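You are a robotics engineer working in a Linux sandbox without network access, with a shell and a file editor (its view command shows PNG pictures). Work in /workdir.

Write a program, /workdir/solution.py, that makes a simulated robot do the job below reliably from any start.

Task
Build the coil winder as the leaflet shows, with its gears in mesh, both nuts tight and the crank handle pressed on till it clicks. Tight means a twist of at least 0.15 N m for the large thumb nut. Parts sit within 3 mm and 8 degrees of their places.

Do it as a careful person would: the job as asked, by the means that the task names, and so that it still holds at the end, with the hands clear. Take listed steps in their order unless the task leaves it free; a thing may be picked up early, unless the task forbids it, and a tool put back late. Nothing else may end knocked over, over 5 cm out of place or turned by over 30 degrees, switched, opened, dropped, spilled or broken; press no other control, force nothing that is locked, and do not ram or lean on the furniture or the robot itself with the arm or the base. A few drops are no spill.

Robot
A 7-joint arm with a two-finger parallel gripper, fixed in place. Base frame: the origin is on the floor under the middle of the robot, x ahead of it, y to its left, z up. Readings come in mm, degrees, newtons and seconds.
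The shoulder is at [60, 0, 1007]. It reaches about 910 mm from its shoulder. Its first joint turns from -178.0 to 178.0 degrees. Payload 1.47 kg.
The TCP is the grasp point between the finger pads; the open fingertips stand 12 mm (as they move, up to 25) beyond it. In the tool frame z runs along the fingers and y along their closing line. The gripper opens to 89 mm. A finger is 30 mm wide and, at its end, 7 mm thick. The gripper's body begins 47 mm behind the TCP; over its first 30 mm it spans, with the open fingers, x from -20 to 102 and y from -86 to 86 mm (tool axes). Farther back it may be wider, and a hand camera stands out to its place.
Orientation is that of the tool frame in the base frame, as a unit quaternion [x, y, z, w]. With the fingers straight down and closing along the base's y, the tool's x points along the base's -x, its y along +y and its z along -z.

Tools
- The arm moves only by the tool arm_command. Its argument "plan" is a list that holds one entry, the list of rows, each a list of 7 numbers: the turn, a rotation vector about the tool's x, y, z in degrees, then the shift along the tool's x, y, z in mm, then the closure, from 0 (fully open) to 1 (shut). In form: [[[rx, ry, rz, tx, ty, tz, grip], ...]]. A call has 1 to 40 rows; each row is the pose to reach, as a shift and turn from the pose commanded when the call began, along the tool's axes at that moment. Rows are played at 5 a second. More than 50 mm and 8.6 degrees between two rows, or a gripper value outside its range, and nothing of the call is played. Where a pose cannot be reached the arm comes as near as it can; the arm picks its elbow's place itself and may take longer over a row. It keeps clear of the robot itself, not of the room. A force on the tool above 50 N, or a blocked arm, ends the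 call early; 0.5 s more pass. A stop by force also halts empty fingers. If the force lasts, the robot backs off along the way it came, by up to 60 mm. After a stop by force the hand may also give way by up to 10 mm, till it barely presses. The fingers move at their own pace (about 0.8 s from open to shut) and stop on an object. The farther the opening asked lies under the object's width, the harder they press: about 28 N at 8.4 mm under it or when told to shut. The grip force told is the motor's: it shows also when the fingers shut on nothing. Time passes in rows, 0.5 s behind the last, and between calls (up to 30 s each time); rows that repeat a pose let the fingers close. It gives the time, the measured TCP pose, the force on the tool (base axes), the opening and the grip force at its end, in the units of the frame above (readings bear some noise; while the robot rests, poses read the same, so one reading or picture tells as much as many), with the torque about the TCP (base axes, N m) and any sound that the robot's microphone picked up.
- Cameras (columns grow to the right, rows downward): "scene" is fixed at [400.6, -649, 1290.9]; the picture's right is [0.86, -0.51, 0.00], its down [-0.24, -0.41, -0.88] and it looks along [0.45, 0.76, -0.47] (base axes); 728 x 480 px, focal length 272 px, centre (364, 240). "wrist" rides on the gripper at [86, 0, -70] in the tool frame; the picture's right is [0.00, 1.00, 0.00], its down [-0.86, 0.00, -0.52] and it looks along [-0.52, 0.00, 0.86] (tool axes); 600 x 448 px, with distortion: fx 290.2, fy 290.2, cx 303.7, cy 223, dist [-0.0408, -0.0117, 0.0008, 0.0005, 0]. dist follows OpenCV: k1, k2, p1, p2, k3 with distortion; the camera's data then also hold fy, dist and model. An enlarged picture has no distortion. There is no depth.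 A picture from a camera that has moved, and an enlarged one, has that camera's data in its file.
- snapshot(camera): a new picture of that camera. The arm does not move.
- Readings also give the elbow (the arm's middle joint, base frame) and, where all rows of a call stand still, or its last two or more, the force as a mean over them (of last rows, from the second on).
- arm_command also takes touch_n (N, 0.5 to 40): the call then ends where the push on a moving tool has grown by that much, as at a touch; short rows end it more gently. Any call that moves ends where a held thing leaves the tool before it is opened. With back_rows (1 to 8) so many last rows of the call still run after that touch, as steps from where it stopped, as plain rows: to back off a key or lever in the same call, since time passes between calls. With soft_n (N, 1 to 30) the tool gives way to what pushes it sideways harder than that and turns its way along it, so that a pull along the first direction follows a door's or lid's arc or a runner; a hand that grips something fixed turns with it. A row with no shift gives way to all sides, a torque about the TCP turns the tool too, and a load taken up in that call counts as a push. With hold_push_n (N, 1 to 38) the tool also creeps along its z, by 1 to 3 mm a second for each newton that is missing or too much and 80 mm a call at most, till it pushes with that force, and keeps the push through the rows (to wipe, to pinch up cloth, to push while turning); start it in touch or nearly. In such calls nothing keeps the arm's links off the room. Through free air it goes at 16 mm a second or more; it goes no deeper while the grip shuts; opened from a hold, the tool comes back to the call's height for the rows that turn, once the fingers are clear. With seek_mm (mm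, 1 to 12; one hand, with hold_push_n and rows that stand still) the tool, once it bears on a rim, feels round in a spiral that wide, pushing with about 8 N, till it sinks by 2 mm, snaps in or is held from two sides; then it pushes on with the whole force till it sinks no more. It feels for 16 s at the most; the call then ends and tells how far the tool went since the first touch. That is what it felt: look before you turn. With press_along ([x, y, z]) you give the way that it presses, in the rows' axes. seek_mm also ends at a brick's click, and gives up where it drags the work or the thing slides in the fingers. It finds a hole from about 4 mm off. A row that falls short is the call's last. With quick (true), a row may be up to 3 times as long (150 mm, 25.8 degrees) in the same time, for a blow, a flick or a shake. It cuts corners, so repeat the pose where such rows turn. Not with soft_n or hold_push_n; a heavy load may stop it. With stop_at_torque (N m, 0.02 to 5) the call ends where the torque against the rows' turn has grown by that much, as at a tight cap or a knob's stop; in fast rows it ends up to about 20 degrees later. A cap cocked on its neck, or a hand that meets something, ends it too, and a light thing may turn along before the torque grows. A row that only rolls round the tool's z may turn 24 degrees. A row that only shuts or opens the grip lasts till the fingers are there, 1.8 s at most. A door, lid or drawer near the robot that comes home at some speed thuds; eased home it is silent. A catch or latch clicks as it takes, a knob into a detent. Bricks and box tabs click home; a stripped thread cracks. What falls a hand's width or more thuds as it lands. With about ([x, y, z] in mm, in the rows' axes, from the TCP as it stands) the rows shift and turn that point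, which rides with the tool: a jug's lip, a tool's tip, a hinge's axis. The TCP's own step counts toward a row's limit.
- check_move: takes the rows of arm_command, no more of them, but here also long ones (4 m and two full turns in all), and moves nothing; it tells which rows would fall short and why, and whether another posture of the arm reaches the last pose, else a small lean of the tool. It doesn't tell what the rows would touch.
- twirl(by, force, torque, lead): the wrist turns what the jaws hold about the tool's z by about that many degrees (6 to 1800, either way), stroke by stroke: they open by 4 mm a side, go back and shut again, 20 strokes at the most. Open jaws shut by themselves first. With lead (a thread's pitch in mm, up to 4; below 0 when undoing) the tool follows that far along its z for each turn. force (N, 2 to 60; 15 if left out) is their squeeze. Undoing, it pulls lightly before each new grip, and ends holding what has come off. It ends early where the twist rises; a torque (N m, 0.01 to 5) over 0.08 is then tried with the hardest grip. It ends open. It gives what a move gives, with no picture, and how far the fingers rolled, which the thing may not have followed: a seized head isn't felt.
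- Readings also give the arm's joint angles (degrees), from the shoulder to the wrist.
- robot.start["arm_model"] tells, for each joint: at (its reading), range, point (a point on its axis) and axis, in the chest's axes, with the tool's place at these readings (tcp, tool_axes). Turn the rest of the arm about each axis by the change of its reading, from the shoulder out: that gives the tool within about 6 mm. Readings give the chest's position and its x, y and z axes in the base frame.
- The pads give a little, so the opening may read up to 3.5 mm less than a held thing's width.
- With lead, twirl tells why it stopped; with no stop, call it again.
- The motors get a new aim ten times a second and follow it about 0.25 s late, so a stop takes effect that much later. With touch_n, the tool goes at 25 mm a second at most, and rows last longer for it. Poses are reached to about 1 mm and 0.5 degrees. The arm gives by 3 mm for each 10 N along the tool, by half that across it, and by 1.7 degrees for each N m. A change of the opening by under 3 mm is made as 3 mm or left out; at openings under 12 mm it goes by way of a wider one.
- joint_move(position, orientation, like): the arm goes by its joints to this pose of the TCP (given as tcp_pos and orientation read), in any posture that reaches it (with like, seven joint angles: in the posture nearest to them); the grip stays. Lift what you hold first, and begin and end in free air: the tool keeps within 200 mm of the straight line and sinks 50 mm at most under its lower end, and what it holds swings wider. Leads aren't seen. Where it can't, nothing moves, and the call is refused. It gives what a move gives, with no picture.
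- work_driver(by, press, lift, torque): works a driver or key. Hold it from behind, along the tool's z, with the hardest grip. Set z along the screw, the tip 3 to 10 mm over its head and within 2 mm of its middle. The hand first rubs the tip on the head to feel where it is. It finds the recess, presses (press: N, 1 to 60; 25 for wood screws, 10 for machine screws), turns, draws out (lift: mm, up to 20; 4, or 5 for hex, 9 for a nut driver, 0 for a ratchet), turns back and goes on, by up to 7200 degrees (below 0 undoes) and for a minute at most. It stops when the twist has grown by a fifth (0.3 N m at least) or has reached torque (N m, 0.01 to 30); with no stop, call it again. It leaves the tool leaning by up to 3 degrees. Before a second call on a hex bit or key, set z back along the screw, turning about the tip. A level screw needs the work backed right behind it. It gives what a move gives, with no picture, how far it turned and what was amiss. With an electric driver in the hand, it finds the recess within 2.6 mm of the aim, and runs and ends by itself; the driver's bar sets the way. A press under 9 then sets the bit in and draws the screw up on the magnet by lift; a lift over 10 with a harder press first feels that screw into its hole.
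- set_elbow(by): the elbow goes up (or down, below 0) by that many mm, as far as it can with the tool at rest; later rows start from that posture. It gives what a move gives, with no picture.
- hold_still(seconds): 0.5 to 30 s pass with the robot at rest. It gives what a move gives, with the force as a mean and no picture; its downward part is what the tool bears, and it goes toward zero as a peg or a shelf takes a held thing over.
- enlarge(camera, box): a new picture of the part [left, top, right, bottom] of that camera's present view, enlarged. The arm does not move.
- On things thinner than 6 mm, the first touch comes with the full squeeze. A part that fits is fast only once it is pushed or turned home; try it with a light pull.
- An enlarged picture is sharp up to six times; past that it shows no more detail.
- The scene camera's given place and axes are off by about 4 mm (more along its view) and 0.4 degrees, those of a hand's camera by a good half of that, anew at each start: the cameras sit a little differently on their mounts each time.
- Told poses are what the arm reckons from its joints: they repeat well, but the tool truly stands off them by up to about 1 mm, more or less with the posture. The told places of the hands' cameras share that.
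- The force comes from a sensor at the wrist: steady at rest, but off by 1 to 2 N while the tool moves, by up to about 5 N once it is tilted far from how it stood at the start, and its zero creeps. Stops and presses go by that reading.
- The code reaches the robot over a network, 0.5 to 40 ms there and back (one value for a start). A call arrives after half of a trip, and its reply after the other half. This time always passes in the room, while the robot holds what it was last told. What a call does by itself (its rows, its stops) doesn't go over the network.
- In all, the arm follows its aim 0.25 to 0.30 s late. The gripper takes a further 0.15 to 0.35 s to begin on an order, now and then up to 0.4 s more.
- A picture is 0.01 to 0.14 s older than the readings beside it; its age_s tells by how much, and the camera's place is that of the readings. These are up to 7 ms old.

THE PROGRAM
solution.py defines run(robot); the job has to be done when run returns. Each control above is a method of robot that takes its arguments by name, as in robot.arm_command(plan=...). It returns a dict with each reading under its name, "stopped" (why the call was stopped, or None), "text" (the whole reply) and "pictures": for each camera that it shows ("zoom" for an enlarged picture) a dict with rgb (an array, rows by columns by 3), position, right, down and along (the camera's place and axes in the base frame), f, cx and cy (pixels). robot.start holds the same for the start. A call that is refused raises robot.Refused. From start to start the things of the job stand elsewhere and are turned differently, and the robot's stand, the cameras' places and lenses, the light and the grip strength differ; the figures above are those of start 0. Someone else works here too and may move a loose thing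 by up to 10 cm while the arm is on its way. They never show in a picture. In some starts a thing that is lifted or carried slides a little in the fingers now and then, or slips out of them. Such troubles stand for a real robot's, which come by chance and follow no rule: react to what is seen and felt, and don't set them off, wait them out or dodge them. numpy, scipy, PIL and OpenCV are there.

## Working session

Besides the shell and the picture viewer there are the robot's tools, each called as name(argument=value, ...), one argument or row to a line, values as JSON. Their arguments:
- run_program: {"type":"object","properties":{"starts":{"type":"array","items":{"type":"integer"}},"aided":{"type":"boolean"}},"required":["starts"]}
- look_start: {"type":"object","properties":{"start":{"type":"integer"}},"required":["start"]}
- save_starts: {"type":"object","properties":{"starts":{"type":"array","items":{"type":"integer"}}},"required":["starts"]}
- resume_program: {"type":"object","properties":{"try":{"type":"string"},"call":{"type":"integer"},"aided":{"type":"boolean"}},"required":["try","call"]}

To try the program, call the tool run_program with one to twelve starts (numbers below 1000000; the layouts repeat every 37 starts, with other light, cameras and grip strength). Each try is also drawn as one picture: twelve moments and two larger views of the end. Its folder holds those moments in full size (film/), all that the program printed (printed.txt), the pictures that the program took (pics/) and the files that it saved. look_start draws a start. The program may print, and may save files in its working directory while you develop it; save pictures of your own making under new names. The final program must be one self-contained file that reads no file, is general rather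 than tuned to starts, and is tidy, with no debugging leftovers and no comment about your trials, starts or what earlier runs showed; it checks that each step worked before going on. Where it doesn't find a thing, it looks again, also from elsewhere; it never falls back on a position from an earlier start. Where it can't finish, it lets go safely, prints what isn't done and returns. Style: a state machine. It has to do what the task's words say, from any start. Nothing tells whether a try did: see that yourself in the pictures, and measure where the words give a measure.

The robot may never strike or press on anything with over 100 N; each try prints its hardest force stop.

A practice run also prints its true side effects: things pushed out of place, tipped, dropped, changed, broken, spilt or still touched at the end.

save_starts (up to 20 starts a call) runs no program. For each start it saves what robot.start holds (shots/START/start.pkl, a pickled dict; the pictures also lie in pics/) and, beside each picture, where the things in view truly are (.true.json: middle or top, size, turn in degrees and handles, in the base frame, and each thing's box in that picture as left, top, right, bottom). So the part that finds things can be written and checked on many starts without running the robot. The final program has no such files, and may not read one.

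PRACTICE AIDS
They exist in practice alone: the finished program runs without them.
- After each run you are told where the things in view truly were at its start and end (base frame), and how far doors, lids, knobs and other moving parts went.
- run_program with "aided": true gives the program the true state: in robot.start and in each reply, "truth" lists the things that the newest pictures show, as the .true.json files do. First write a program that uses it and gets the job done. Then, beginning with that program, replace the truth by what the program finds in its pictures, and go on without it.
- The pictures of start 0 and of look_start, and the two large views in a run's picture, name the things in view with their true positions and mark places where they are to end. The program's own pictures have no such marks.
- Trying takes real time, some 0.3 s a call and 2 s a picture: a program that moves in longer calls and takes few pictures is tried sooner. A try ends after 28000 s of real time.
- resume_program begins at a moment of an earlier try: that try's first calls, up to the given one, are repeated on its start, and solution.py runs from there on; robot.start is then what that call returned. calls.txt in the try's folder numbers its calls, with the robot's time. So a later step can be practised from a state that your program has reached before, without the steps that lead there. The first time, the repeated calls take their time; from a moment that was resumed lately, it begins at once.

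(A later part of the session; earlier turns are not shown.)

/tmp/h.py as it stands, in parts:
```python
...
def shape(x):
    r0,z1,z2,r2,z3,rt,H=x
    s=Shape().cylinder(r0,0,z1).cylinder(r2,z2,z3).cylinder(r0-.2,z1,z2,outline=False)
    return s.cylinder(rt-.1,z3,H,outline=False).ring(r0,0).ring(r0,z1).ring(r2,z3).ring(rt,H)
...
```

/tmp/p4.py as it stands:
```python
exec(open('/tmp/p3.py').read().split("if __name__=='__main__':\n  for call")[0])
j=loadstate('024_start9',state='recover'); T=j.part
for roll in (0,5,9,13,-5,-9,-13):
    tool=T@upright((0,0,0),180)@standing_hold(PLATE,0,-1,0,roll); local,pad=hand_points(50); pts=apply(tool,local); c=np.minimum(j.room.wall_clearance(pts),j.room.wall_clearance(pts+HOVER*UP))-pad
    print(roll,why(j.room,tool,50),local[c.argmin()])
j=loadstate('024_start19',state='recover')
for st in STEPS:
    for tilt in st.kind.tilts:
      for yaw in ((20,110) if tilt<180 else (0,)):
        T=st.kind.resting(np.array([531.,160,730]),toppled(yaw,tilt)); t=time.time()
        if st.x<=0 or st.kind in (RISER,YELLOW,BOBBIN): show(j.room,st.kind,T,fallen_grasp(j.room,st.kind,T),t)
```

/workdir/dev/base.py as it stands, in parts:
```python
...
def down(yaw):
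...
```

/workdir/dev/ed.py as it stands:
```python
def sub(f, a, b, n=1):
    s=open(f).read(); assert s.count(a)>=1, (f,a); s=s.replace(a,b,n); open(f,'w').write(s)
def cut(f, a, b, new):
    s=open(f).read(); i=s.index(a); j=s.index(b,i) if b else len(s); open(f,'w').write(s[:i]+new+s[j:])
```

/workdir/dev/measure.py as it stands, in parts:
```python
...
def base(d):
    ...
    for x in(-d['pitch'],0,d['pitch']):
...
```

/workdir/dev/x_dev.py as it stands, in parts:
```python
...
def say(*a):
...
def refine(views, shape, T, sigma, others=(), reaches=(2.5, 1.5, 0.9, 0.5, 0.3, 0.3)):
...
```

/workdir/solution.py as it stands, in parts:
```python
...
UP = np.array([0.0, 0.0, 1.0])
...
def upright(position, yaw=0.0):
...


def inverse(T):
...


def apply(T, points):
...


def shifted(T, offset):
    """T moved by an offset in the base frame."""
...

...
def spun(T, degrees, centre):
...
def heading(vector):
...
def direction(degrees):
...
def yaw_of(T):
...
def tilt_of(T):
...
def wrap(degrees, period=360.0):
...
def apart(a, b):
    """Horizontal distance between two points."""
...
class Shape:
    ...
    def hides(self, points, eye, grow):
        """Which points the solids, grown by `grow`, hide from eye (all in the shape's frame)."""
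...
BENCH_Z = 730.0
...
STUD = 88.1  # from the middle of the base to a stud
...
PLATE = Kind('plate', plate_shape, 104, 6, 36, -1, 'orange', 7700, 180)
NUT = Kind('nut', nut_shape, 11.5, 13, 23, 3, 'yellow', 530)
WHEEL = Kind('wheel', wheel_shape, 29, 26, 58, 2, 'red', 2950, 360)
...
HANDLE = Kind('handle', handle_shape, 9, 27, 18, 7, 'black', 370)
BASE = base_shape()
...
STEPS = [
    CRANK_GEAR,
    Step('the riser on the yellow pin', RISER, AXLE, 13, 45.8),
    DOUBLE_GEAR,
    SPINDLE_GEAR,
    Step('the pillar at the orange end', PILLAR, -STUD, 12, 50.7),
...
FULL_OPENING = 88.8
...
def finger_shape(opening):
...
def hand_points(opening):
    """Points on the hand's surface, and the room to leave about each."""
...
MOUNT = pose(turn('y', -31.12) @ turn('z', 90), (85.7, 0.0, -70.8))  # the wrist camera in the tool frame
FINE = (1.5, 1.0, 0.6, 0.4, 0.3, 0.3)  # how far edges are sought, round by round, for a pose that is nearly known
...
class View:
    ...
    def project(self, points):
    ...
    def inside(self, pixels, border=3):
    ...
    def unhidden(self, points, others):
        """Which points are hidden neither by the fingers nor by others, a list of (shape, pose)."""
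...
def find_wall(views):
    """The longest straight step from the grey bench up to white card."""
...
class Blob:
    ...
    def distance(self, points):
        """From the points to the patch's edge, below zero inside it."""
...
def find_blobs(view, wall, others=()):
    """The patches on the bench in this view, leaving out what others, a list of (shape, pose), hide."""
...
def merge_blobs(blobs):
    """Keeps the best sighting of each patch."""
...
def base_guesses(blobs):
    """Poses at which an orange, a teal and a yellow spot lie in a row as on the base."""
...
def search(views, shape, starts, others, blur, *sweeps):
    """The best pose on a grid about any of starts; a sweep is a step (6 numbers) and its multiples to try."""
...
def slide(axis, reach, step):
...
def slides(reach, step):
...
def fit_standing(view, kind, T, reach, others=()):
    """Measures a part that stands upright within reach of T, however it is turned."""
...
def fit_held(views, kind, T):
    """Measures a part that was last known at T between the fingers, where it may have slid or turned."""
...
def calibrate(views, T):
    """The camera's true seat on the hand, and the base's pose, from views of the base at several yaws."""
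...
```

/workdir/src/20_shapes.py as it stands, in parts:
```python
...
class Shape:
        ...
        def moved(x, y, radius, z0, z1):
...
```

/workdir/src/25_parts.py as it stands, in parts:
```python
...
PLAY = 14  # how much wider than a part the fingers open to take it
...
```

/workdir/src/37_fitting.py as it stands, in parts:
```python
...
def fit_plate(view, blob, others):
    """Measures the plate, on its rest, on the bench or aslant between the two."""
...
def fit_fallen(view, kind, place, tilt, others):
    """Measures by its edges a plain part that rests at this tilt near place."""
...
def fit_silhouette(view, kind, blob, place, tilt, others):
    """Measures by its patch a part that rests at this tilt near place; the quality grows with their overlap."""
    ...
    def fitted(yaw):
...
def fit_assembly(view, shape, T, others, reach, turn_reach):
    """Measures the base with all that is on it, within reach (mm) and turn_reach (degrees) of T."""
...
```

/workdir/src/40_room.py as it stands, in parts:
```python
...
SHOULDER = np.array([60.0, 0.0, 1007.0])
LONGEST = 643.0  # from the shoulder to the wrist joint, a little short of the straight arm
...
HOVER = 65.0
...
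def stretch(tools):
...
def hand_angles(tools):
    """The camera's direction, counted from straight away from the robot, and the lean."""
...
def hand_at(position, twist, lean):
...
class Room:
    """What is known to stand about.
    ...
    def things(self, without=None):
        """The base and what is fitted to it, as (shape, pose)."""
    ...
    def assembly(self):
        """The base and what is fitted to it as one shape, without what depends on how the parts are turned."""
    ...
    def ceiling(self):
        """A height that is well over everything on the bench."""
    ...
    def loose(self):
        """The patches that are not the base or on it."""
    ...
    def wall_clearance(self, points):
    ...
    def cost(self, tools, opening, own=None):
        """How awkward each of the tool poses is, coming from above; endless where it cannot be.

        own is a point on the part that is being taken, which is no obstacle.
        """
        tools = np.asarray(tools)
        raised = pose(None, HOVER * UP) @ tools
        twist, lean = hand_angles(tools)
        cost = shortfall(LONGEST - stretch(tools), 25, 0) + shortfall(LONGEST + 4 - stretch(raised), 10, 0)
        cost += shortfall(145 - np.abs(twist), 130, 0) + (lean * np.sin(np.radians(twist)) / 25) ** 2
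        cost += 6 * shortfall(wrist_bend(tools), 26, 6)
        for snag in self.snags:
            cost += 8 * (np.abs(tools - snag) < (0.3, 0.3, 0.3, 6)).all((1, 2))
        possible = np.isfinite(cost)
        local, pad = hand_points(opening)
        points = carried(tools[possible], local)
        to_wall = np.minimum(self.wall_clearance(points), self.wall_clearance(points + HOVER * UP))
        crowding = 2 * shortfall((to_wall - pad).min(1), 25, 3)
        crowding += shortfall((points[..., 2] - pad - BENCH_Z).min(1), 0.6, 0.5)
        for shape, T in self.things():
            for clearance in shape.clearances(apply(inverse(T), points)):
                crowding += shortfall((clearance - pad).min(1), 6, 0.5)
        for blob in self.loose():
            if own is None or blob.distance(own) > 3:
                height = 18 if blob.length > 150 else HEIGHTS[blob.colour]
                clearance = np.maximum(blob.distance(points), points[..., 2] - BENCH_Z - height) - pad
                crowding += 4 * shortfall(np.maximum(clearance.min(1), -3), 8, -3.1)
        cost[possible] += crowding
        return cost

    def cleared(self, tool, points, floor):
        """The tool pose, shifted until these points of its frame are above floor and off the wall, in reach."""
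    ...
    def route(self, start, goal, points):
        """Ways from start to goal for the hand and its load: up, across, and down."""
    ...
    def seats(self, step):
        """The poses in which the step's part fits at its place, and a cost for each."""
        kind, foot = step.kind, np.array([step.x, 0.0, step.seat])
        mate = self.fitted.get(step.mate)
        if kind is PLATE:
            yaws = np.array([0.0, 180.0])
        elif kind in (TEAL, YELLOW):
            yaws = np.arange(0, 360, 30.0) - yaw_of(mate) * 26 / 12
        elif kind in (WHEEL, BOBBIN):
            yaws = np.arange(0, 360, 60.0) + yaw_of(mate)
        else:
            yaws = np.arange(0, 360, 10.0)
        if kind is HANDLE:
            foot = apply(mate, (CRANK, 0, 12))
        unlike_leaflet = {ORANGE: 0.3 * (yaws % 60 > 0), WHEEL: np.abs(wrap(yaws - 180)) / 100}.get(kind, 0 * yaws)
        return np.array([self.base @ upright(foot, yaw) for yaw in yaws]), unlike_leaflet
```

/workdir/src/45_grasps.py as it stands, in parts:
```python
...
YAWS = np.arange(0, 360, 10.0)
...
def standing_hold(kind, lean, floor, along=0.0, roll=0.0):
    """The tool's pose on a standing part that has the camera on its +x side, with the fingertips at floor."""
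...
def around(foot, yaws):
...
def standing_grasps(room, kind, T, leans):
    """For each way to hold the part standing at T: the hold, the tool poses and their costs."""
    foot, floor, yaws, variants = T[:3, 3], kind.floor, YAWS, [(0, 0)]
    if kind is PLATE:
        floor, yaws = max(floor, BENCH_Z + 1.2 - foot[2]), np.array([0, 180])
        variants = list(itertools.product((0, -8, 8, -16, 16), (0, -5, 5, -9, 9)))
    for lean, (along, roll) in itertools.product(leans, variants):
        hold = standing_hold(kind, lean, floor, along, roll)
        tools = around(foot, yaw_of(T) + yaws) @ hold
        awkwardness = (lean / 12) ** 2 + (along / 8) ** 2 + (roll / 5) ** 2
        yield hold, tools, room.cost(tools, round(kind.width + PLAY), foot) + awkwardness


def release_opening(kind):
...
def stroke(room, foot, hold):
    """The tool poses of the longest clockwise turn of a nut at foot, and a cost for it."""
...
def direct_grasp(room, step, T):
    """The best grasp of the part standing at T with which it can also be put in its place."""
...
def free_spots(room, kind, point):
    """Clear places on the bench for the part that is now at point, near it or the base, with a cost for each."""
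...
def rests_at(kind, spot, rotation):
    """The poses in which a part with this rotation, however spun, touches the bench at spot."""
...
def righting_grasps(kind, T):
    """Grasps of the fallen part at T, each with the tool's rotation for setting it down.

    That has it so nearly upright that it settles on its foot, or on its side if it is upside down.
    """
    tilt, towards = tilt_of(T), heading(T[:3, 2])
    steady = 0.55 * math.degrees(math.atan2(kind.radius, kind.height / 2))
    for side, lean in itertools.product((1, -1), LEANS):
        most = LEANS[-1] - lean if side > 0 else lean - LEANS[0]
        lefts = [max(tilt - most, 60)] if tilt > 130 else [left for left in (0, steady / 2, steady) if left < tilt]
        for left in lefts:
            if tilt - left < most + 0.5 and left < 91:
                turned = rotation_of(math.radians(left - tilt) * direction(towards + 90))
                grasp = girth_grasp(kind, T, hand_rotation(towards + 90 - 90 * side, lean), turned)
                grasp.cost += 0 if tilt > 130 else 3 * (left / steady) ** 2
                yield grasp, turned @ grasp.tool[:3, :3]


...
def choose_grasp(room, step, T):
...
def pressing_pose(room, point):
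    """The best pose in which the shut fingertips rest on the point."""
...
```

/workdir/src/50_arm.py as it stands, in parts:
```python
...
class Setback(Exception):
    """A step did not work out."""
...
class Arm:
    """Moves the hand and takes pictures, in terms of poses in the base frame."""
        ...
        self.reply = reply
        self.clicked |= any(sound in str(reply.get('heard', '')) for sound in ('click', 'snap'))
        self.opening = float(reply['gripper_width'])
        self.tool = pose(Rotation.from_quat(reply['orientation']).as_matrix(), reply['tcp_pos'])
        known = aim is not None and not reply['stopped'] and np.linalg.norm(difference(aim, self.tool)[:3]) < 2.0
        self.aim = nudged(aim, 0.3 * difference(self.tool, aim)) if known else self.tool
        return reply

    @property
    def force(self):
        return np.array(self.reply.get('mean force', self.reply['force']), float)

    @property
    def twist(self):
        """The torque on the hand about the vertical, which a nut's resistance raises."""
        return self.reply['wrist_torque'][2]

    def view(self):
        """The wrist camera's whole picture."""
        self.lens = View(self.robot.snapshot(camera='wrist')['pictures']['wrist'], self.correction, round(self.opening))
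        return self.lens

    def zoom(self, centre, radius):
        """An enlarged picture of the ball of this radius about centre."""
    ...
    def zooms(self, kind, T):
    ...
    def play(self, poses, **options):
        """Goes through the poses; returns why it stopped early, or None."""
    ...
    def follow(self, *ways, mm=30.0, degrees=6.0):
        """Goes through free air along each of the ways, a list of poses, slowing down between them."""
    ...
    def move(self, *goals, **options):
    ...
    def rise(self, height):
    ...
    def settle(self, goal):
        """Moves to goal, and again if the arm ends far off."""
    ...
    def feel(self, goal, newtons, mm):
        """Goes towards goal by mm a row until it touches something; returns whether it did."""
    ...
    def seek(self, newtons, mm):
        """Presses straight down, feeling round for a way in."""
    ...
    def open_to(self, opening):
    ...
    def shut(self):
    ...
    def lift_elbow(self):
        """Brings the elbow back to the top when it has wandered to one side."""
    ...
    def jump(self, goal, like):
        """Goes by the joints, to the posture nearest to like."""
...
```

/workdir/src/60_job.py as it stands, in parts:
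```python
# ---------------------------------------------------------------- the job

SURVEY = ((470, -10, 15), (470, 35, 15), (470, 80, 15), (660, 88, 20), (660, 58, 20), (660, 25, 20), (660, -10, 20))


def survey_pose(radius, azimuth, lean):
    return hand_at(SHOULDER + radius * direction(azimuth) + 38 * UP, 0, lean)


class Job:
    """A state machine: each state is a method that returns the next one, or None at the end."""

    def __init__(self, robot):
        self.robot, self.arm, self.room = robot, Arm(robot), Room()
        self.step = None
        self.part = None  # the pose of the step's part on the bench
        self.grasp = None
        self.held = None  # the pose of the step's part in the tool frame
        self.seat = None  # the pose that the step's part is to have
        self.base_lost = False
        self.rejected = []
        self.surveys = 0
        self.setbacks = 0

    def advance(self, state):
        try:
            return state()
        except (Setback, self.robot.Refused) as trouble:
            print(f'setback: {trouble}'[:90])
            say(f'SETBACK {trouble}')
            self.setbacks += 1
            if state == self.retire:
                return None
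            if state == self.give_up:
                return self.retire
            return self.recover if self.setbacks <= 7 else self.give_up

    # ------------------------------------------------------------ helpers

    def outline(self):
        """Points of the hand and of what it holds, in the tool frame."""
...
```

```bash
cd /workdir && python3 - <<'P'
exec(open('/workdir/dev/ed.py').read())
f='src/45_grasps.py'
sub(f,"(0, -5, 5, -9, 9)","(0, -5, 5, -9, 9, -13, 13)")
sub(f,'''            if tilt - left < most + 0.5 and left < 91:''','''            if tilt - left < most + 0.5 and left < 111:''')
sub(f,"grasp.cost += 0 if tilt > 130 else 3 * (left / steady) ** 2","grasp.cost += max(left - 90, 0) / 4 if tilt > 130 else 5 * (left / steady) ** 2")
sub('src/40_room.py',"+ (lean * np.sin(np.radians(twist)) / 25) ** 2","+ np.minimum((lean * np.sin(np.radians(twist)) / 25) ** 2, 2.5)")
sub('src/50_arm.py','''    def view(self):''','''    @property
    def flipped(self):
        """Whether the wrist is bent the other way than the planning takes it to be."""
        angles = self.reply['joint angles']
        return angles[5] < 0 or abs(angles[4]) > 140

    def view(self):''')
open('src/60_job.py','w').write('''# ---------------------------------------------------------------- the job

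SURVEY = ((470, -10, 15), (470, 35, 15), (470, 80, 15), (660, 88, 20), (660, 58, 20), (660, 25, 20), (660, -10, 20))
MOST_SETBACKS, MOST_PICKS, MOST_SURVEYS = 9, 8, 3  # for each step
SEATED = 1.4  # how far over its seat a part may seem to be when it bears on it


def survey_pose(radius, azimuth, lean):
    return hand_at(SHOULDER + radius * direction(azimuth) + 38 * UP, 0, lean)


class Job:
    """A state machine: each state is a method that returns the next one, or None at the end."""

    def __init__(self, robot):
        self.robot, self.arm, self.room = robot, Arm(robot), Room()
        self.base_lost = False
        self.begin(STEPS[0])

    def begin(self, step):
        self.step = step
        self.part = None  # the pose in which the step's part was found
        self.grasp = None
        self.held = None  # the part's pose in the tool frame
        self.seat = None  # the pose that the part is to have
        self.hold = None  # the tool's pose on the part, once that has been over its place
        self.rejected = []  # where patches proved not to be the part
        self.setbacks = self.picks = self.surveys = self.attempts = 0

    def advance(self, state):
        try:
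            return state()
        except (Setback, self.robot.Refused) as trouble:
            print(f'setback: {trouble}'[:90])
            say(f'SETBACK {trouble}')
            self.setbacks += 1
            if state in (self.give_up, self.retire):
                return self.retire if state == self.give_up else None
            return self.recover if self.setbacks <= MOST_SETBACKS else self.give_up

    # ------------------------------------------------------------ moving

    @property
    def kind(self):
        return self.step.kind

    def outline(self):
        """Points of the hand and of what it holds, in the tool frame."""
        points = hand_points(round(self.arm.opening))[0]
        return points if self.held is None else np.r_[points, apply(self.held, self.kind.hull)]

    def stand_high(self):
        """Takes the arm up, and into its usual posture."""
        arm, room = self.arm, self.room
        high = shifted(arm.tool, (1090 - arm.tool[2, 3]) * UP)
        arm.move(room.cleared(high, self.outline(), 0) if room.wall else high)
        arm.jump(shifted(survey_pose(*SURVEY[0]), 45 * UP), (-10, 0, 0, 110, 0, 55, 0))

    def go(self, goal):
        """Travels over the things on the bench to goal."""
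        if self.arm.flipped:
            self.stand_high()
        self.arm.follow(*self.room.route(self.arm.aim, goal, self.outline()))
        self.arm.lift_elbow()

    def handiest(self, poses, costs):
        """The one of these poses at which the held part is best put down."""
        costs = costs + self.room.cost(poses @ inverse(self.held), self.grasp.opening - 5)
        if not np.isfinite(costs.min()):
            self.attempts += 3
            raise Setback(f'there is no way to put down the {self.kind.name} as it is held')
        return poses[costs.argmin()]

    def any_rests(self):
        """Poses in which the held part, as it is, may be put on the bench, and their costs."""
        part = self.arm.tool @ self.held
        spots = free_spots(self.room, self.kind, self.kind.middle(part))
        if not spots:
            raise Setback('there is no free spot on the bench')
        return (np.concatenate([rests_at(self.kind, spot, part[:3, :3]) for spot, _ in spots]),
                np.repeat([cost for _, cost in spots], len(YAWS)))

    def put_down(self, rests):
        """Lowers the held part until it rests on the bench, lets go and rises."""
        arm, rest = self.arm, self.handiest(*rests)
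        self.go(shifted(rest @ inverse(self.held), HOVER * UP))
        self.measure_held()
        tool = rest @ inverse(self.held)
        if not arm.feel(shifted(tool, 7 * UP), 6, 5.0):
            arm.feel(shifted(tool, -7 * UP), 2, 0.8)
        if arm.tool[2, 3] > tool[2, 3] + 2.5:
            arm.feel(shifted(tool, -7 * UP), 5, 0.8)
        arm.open_to(self.grasp.opening)
        self.held = None
        arm.rise(HOVER)

    def vantage(self, point):
        """A tool pose from which the camera has a good look at a point on the bench."""
        kind = self.kind
        grasp = direct_grasp(self.room, self.step, upright(point + 12 * UP * (kind is PLATE)))
        if grasp.cost < 12:
            return shifted(grasp.tool, HOVER * UP)
        holds = [standing_hold(kind, lean, kind.floor) for lean in (0, 15, 30, 45)]
        tools = np.concatenate([around(point + HOVER * UP, YAWS) @ hold for hold in holds])
        costs = self.room.cost(tools, round(kind.width + PLAY)) + (hand_angles(tools)[1] / 20) ** 2
        return self.room.cleared(tools[costs.argmin()], self.outline(), self.room.ceiling())

    def lookout(self, seat):
        """A tool pose near seat from which the held part does not hide its place."""
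        room, step, tool = self.room, self.step, seat @ inverse(self.held)
        probes = apply(seat, list(itertools.product((-12, 0, 12), (-12, 0, 12), (0, step.tip - step.seat))))
        raised = shifted(tool, (room.ceiling() - seat[2, 3]) * UP)
        eye, back, options = MOUNT[:3, 3], inverse(self.held), [(99.0, raised)]
        for reach, angle in itertools.product((25, 40, 55, 70), range(0, 360, 30)):
            T = shifted(raised, reach * direction(angle))
            if stretch(T) < LONGEST + 4 and room.wall_clearance(apply(T, self.outline())).min() > 10:
                local = apply(inverse(T), probes)
                hidden = finger_shape(round(self.arm.opening)).hides(local, eye, 1.0)
                hidden |= step.kind.shape.hides(apply(back, local), apply(back, eye), 1.0)
                local = apply(inverse(MOUNT), local)
                hidden |= (np.abs(local[:, :2] / local[:, 2:]) > (0.95, 0.7)).any(1)
                options.append((10 * hidden.mean() + apart(apply(T, eye), seat[:3, 3]) / 80 + reach / 100, T))
        return min(options, key=lambda option: option[0])[1]

    # ------------------------------------------------------------ looking

    def load(self):
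        return [] if self.held is None else [(self.kind.shape, self.arm.tool @ self.held)]

    def glance(self):
        """Looks at the bench, and renews the patches that are in good view; returns the view and its patches."""
        room, view = self.room, self.arm.view()
        others = room.things() + self.load()

        def in_view(blob):
            rim = blob.centre + np.array([(blob.length / 2 + 8) * direction(a) for a in range(0, 360, 45)])
            near = apart(blob.centre, view.eye) < 1.3 * (view.eye[2] - BENCH_Z)
            return near and view.inside(view.project(rim)).all() and view.unhidden(rim, others).all()

        seen = find_blobs(view, room.wall, others)
        room.blobs = merge_blobs([blob for blob in room.blobs if not in_view(blob)] + seen)
        return view, seen

    def candidates(self, blobs):
        """Those of the patches that may be the step's part, the likeliest first."""
        kind = self.kind

        def unlikeness(blob):
            return 2 * abs(math.log(blob.area / kind.area)) + apart(blob.centre, self.room.base[:3, 3]) / 400

        return sorted((blob for blob in blobs if blob.colour == kind.colour and 0.2 < blob.area / kind.area < 2.5
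                       and all(apart(blob.centre, place) > 15 for place in self.rejected)), key=unlikeness)

    def measure_loose(self, view, blob, place):
        """Measures the step's part near place on the bench, where view shows the patch blob."""
        kind, others = self.kind, self.room.things()
        if kind is PLATE:
            return fit_plate(view, blob, others)
        close = self.arm.zoom(place + kind.height / 2 * UP, kind.spots[0][1] + 8)
        fits = [fit_standing([close], kind, upright(place), others, slides(10, 0.8), 1.0)]
        if kind.plain:
            fits += [fit_fallen(close, kind, place, tilt, others) for tilt in kind.tilts
                     if fits[0].quality < 0.8 or tilt == 180]
        elif fits[0].quality < 0.6:
            fits += [fit_silhouette(view, kind, blob, place, tilt, others) for tilt in kind.tilts]
        return max(fits, key=lambda fit: fit.quality)

    def edges_known(self):
        """Whether the part can be measured by its edges: how a fallen one is turned about its axis is not known."""
        return not self.kind.period or tilt_of(self.part) < 20

    def measure_held(self):
        if self.edges_known():
            views = self.arm.zooms(self.kind, self.arm.tool @ self.held)
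            fit = fit_held(views, self.kind, views[0].tool @ self.held)
            if fit.quality < self.kind.good:
                self.attempts += 1
                raise Setback(f'the {self.kind.name} is not seen between the fingers')
            self.held = inverse(views[0].tool) @ fit.T

    def seen_on_base(self, fit, name):
        if fit.quality < 0.45:
            self.base_lost = True
            raise Setback(f'the {name} is not seen where it was')
        return fit.T

    def track_base(self):
        """Measures the base anew, since it stands loose."""
        room = self.room
        room.base = self.seen_on_base(fit_assembly(self.arm.view(), room.assembly(), room.base, self.load(), 8, 3), 'base')

    def measure_pins(self):
        """Measures the pins or studs that the held part is to go on."""
        room, step = self.room, self.step
        places = (-STUD, 0, STUD) if step.kind is PLATE else (step.x,)
        views = [self.arm.zoom(apply(room.base, (x, 0, (step.seat + step.tip) / 2)), 28) for x in places]
        others = room.things()[1:] + self.load()
        T = search(views, BASE, [room.base], others, 0.5, *slides(3, 0.5))
        fit = refine(views, BASE, T, (1, 1, 0.2, 0.01, 0.01, 0.3 if step.kind is PLATE else 0.05), others, FINE)
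        T = self.seen_on_base(fit, f'place of the {step.kind.name}')
        room.base = upright(T[:3, 3], yaw_of(T))

    def measure_mate(self):
        """Measures how the part's mate is turned and, if that carries it, where it is."""
        room, mate = self.room, self.step.mate
        kind, known, carries = mate.kind, room.fitted[mate], mate.x == self.step.x
        radius = 20 if carries and kind is not WHEEL else 34
        view = self.arm.zoom(apply(room.base @ known, (0, 0, kind.height - 6)), radius)
        fit = fit_standing([view], kind, room.base @ known, room.things(mate) + self.load(), slides(2, 0.5), 0.2)
        T = self.seen_on_base(fit, kind.name)
        if carries:
            room.base = shifted(room.base, (T[:3, 3] - apply(room.base, known[:3, 3])) * (1, 1, 0))
        room.fitted[mate] = upright(known[:3, 3], yaw_of(inverse(room.base) @ T))

    def over_seat(self):
        """How far the held part is above its seat."""
        return (self.arm.tool @ self.held)[2, 3] - self.seat[2, 3]

    # ------------------------------------------------------------ states: finding and fetching

    def survey(self):
        """Looks over the whole bench from high up, from other places each time."""
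        arm, room = self.arm, self.room
        arm.grip = 0.0
        self.stand_high()
        views = []
        for radius, azimuth, lean in SURVEY:
            arm.move(survey_pose(radius - 25 * self.surveys, azimuth + (0, 12, -12)[self.surveys % 3], lean))
            views.append(arm.view())
        self.rejected, self.surveys = [], self.surveys + 1
        room.wall = room.wall or find_wall(views)
        room.blobs = merge_blobs([blob for view in views for blob in find_blobs(view, room.wall, room.things())])
        return self.find_base if room.base is None else self.locate

    def find_base(self):
        """Measures the base, and with it how the camera sits on the hand."""
        arm, room = self.arm, self.room
        for guess in base_guesses(room.blobs):
            middle = apply(guess, (0, 0, 20))
            tool = room.cleared(hand_at(middle + 90 * UP, 0, 0), np.array([135 * direction(a) for a in YAWS]), 0)
            over = max(0.0, stretch(tool) - LONGEST + 15)
            position = tool[:3, 3] - over * direction(heading(middle - SHOULDER))
            views = []
            for twist in (-110, 0, 110):
                self.go(hand_at(position, twist, 0))
                views.append(arm.zoom(middle, 65))
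            correction, fit = calibrate(views, guess)
            if fit.quality > 0.6:
                arm.correction, room.base = correction, upright(fit.T[:3, 3], yaw_of(fit.T))
                return self.next_step
        return self.survey if self.surveys < MOST_SURVEYS else self.give_up

    def refind_base(self):
        """Looks for the base from high up, after it has been moved."""
        arm, room = self.arm, self.room
        middle = room.base[:3, 3]
        tool = hand_at(middle + 220 * UP - (80 + 10 * self.setbacks) * direction(heading(middle - SHOULDER)), 0, 20)
        self.go(room.cleared(tool, self.outline(), 0))
        room.base = self.seen_on_base(fit_assembly(arm.view(), room.assembly(), room.base, self.load(), 120, 40), 'base')
        self.base_lost = False
        return self.recover

    def next_step(self):
        left = [step for step in STEPS if step not in self.room.fitted]
        if not left:
            print('the coil winder is built')
            return self.retire
        self.begin(left[0])
        return self.locate

    def locate(self):
        """Goes over the likeliest patch and measures the part there."""
        arm, room, kind = self.arm, self.room, self.kind
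        blobs = self.candidates(room.loose())
        if not blobs:
            return self.survey if self.surveys < MOST_SURVEYS else self.give_up
        expected = blobs[0]
        arm.grip = 1 - (kind.width + PLAY) / FULL_OPENING
        self.go(self.vantage(expected.centre))
        view, seen = self.glance()
        blob = min(self.candidates(seen), key=lambda b: apart(b.centre, expected.centre), default=None)
        if blob is not None and apart(blob.centre, expected.centre) < 30:
            if blob.doubt > 2 and kind is PLATE:
                blob = expected
            fit = self.measure_loose(view, blob, (blob if blob.doubt < 2 else expected).centre)
            if fit.quality > max(kind.good, 0.45):
                self.part = fit.T
                return self.pick
        self.rejected.append(expected.centre)
        return self.locate

    def pick(self):
        """Takes the part and lifts it."""
        arm, room, kind = self.arm, self.room, self.kind
        self.picks, self.attempts = self.picks + 1, 0
        if self.picks > MOST_PICKS:
            return self.give_up
        grasp = self.grasp = choose_grasp(room, self.step, self.part)
        if grasp.tool is None:
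            self.rejected.append(self.part[:3, 3])
            raise Setback(f'there is no way to take the {kind.name}')
        say('grasp', round(grasp.cost, 1), hand_angles(grasp.tool), grasp.rests is not None, tilt_of(self.part))
        arm.grip = 1 - grasp.opening / FULL_OPENING
        self.go(shifted(grasp.tool, HOVER * UP))
        if arm.feel(grasp.tool, 6, 5.0):
            room.snags.append(grasp.tool)
            raise Setback(f'the fingers met something on their way to the {kind.name}')
        arm.settle(grasp.tool)
        held = inverse(arm.tool) @ self.part
        if self.edges_known():
            views = arm.zooms(kind, self.part)
            slant = 2 if tilt_of(self.part) > 1 else 0.01
            fit = refine(views, kind.shape, self.part, (1, 1, 1, slant, slant, 2 if kind.period else slant), (), FINE)
            if fit.quality < 0.7 * kind.good:
                raise Setback(f'the {kind.name} is no longer there')
            held = inverse(views[0].tool) @ fit.T
        arm.shut()
        if not -4.5 < arm.opening - grasp.width < 2:
            raise Setback(f'the fingers did not close on the {kind.name}')
        self.held = shifted(held, (0, -kind.middle(held)[1], 0))
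        room.blobs = [b for b in room.blobs if b.colour != kind.colour or b.distance(kind.middle(self.part)) > 3]
        arm.rise(HOVER)
        self.measure_held()
        return self.aim if grasp.rests is None else self.set_down

    def set_down(self):
        """Puts the part on a free spot, to take it anew."""
        self.put_down(self.grasp.rests)
        self.glance()
        return self.locate

    # ------------------------------------------------------------ states: fitting

    def aim(self):
        """Brings the part to just over its place."""
        arm, room, step = self.arm, self.room, self.step
        seat = self.handiest(*room.seats(step))
        if step.kind is NUT:
            tools, cost = stroke(room, seat[:3, 3], inverse(self.held))
            seat = tools[0] @ self.held if np.isfinite(cost) else seat
        self.seat, self.hold = seat, inverse(self.held)
        self.go(self.lookout(seat))
        self.measure_held()
        self.track_base()
        if not step.mate or step.mate.x != step.x:
            self.measure_pins()
        if step.mate:
            self.measure_mate()
        self.seat = room.seat_like(step, seat)
        tool = self.seat @ inverse(self.held)
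        arm.move(shifted(tool, (arm.aim[2, 3] - tool[2, 3]) * UP), shifted(tool, (step.tip - step.seat + 7) * UP))
        self.measure_held()
        self.hold = inverse(self.held)
        arm.settle(shifted(self.seat @ self.hold, (step.tip - step.seat + 2) * UP))
        return self.insert

    def insert(self):
        """Lowers the part onto its seat; a nut as far as its thread, the handle as far as it goes lightly."""
        arm = self.arm
        slack = {NUT: 6.2, HANDLE: 5.0}.get(self.kind, SEATED)
        arm.clicked = False
        self.attempts += 1
        for tries, newtons in enumerate((4.5, 11, 11, 14)):
            if tries > 1:
                arm.seek(10, 2)
            arm.feel(shifted(arm.aim, -(self.over_seat() + 1 + newtons / 3) * UP), newtons, 1.5 if tries == 0 else 1.0)
            say('left', self.over_seat())
            if self.over_seat() > slack:
                self.measure_held()
            if self.over_seat() < slack:
                return self.screw if self.kind is NUT else self.release
        raise Setback(f'the {self.kind.name} stops {self.over_seat():.1f} mm over its seat')

    def screw(self):
        """Runs the nut down its stud, stroke by stroke, until it is tight."""
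        arm, turned, height = self.arm, 0.0, 1.0
        tools = stroke(self.room, self.seat[:3, 3], self.hold)[0]
        if len(tools) < 5:
            raise Setback('there is no room to turn the nut')

        def reached():
            return int(np.argmax([np.trace(T[:3, :3].T @ arm.tool[:3, :3]) for T in tools]))

        if self.held is None:
            self.go(shifted(tools[0], 45 * UP))
            arm.feel(shifted(tools[0], height * UP), 6, 3.0)
            arm.shut()
        else:
            height = self.over_seat() - 0.5
        while turned < 9 * 360:
            first = reached()
            sinking = np.linspace(height, height - 7.5 * (len(tools) - first) / 360 - 0.4, len(tools) - first)
            arm.play([shifted(T, z * UP) for T, z in zip(tools[first:], sinking)], stop_at_torque=0.12)
            turned += max(7.5 * (reached() - first), 60)
            arm.open_to(release_opening(NUT))
            self.held, height = None, 1.0
            arm.play([shifted(T, height * UP) for T in [*tools[reached()::-3], tools[0], tools[0]]], quick=True)
            if self.tighten(7.5 * (len(tools) - 1)):
                return self.release
        raise Setback('the nut does not come tight')

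    def tighten(self, sweep):
        """Grips the nut and turns it in small steps while it resists; returns whether it bore the twist wanted."""
        arm, zero, twists = self.arm, self.arm.twist, []
        arm.shut()
        if arm.opening < NUT.width - 5:
            raise Setback('the nut is not between the fingers')
        while len(twists) < 3 or max(twists[-3:]) > 0.05 and len(twists) < min(sweep, 100) // 3:
            arm.play([spun(arm.aim, -3.0, self.seat[:3, 3])])
            twists.append(arm.twist - zero)
            if twists[-1] > 0.235:
                break
        say('twists', np.array(twists))
        self.tight = max(twists) > 0.18
        return self.tight

    def release(self):
        self.arm.open_to(release_opening(self.kind))
        self.held = None
        self.arm.rise(45)
        return self.check

    def check(self):
        """Looks whether the part is at its place, and how high."""
        arm, room, step, kind = self.arm, self.room, self.step, self.kind
        room.fitted.pop(step, None)
        self.track_base()
        if kind is HANDLE:
            self.measure_mate()
        seat = self.seat = room.seat_like(step, self.seat)
        depth = step.tip - step.seat
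        sweeps = *slides(1.5, 0.75), slide(UP, depth / 2 + 1, 0.8)
        views = arm.zooms(kind, seat)
        fit = fit_standing(views, kind, shifted(seat, depth / 2 * UP), room.things(), sweeps, 1.5)
        over = fit.T[2, 3] - seat[2, 3]
        say('over', over)
        if fit.quality < kind.good:
            self.hold = None
            raise Setback(f'the {kind.name} is not seen at its place')
        if kind is NUT and not self.tight and over < 5.5:
            return self.screw
        if over > (5.5 if kind is HANDLE else 2.6):
            self.part = upright(fit.T[:3, 3], yaw_of(fit.T))
            return self.pick
        room.fitted[step] = upright(apply(inverse(room.base), seat[:3, 3]), yaw_of(inverse(room.base) @ fit.T))
        return self.press if kind is HANDLE and not arm.clicked else self.next_step

    def press(self):
        """Presses on the handle with the shut fingertips, harder and harder until it clicks."""
        arm, tool = self.arm, pressing_pose(self.room, apply(self.seat, (0, 0, HANDLE.height)))
        arm.grip = 1.0
        self.go(shifted(tool, 22 * UP))
        zero, pushed = arm.force[2], np.zeros(3)
        if not arm.feel(shifted(tool, -9 * UP), 4, 1.5):
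            raise Setback('the handle is not felt on its pin')
        while not arm.clicked and arm.force[2] - zero < 47 and pushed[2] > -70:
            step = np.r_[tool[:2, 3] - arm.tool[:2, 3], -3.5]
            if arm.play([shifted(arm.aim, step * k / 4) for k in (1, 2, 3, 4, 4)]):
                break
            pushed += step
            say('press', arm.force, arm.tool[:3, 3] - tool[:3, 3])
        arm.move(shifted(arm.aim, -pushed), shifted(arm.aim, 35 * UP - pushed), mm=15.0)
        if not arm.clicked:
            raise Setback('the handle does not click')
        arm.open_to(release_opening(HANDLE))
        return self.check

    # ------------------------------------------------------------ states: when things go wrong, and the end

    def recover(self):
        """Backs off after a setback, and decides how to go on."""
        arm, room = self.arm, self.room
        if self.held is not None and arm.opening < self.grasp.width - 6:
            self.held = None
        if self.held is None:
            arm.open_to(max(arm.opening, self.grasp.opening - 5 if self.grasp else 0))
        arm.rise(max(0.0, room.ceiling() - apply(arm.tool, self.outline())[:, 2].min()))
        if room.base is None:
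            return self.survey
        if self.base_lost:
            return self.refind_base
        if self.held is not None:
            if self.attempts >= 3:
                self.grasp.rests, self.hold = self.any_rests(), None
            return self.aim if self.grasp.rests is None else self.set_down
        self.robot.hold_still(seconds=2)
        self.glance()
        if self.hold is None:
            return self.locate
        self.go(shifted(room.seat_like(self.step, self.seat) @ self.hold, 45 * UP))
        return self.check

    def give_up(self):
        """Says what is left undone, and puts down what is held."""
        print('not done:', '; '.join(step.name for step in STEPS[STEPS.index(self.step):]))
        if self.held is not None:
            self.put_down(self.any_rests())
        return self.retire

    def retire(self):
        """Takes the hand well clear of the work."""
        arm = self.arm
        arm.open_to(arm.opening + 6)
        self.held = None
        arm.rise(30)
        goal = survey_pose(470, heading(arm.tool[:3, 3] - SHOULDER), 0)
        if self.room.wall:
            self.go(goal)


def run(robot):
    job = Job(robot)
    state = job.survey
    while state:
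        state = job.advance(state)
''')
sub('src/60_job.py',"        self.rejected = []  # where","        self.tight = False\n        self.rejected = []  # where")
sub('src/40_room.py','''        return np.array([self.base @ upright(foot, yaw) for yaw in yaws]), unlike_leaflet
''','''        return np.array([self.base @ upright(foot, yaw) for yaw in yaws]), unlike_leaflet

    def seat_like(self, step, T):
        """The one of the step's seats that is turned most like T."""
        return min(self.seats(step)[0], key=lambda seat: abs(wrap(yaw_of(seat) - yaw_of(T))))
''')
P
python3 /tmp/p4.py | grep -i 'nut\|handle\|pillar\|yellow'; dev/build.sh dev/x_dev.py; python3 -m pyflakes solution.py 2>/dev/null | head
```

```text
yellow gear  tilt 108 cost 24.8 w27.4 pick tw/lean [1. 0.] mid-in-tool [ 5. -0. 17.] rest [438. 289.] tilt 108 tw/lean [ 3. -0.] 1.6s
yellow gear  tilt 108 cost 17.0 w27.4 pick tw/lean [ 90. -25.] mid-in-tool [ 2.  0. 21.] rest [551.  75.] tilt 22 tw/lean [63. 61.] 0.1s
pillar       tilt 90 cost 9.1 w18 pick tw/lean [  1. -12.] mid-in-tool [-3. -0. 22.] rest [552.  76.] tilt 19 tw/lean [63. 59.] 0.3s
pillar       tilt 90 cost 8.3 w18 pick tw/lean [93. 65.] mid-in-tool [-7.  0. 25.] rest [450. 299.] tilt 180 tw/lean [  2. -25.] 0.3s
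nut NONE 2.6
nut          tilt 90 cost 6.0 w23.0 pick tw/lean [  1. -12.] mid-in-tool [-11.  -0.  21.] rest [552.  79.] tilt 17 tw/lean [62. 61.] 0.2s
nut          tilt 90 cost 10.2 w23.0 pick tw/lean [ 89. -12.] mid-in-tool [-11.   0.  21.] rest [552.  79.] tilt 17 tw/lean [62. 61.] 0.2s
handle       tilt 180 cost 7.0 w18 pick tw/lean [ -9. -12.] mid-in-tool [-8. -0. 20.] rest [548. 108.] tilt 103 tw/lean [58. 65.] 0.2s
handle       tilt 88 cost 9.5 w18 pick tw/lean [  1. -12.] mid-in-tool [-2.  0. 22.] rest [552.  76.] tilt 19 tw/lean [63. 57.] 0.2s
handle       tilt 88 cost 12.8 w18 pick tw/lean [-91.  58.] mid-in-tool [-7.  0. 25.] rest [470. 339.] tilt 0 tw/lean [  0. -30.] 0.3s
2014 solution.py
```

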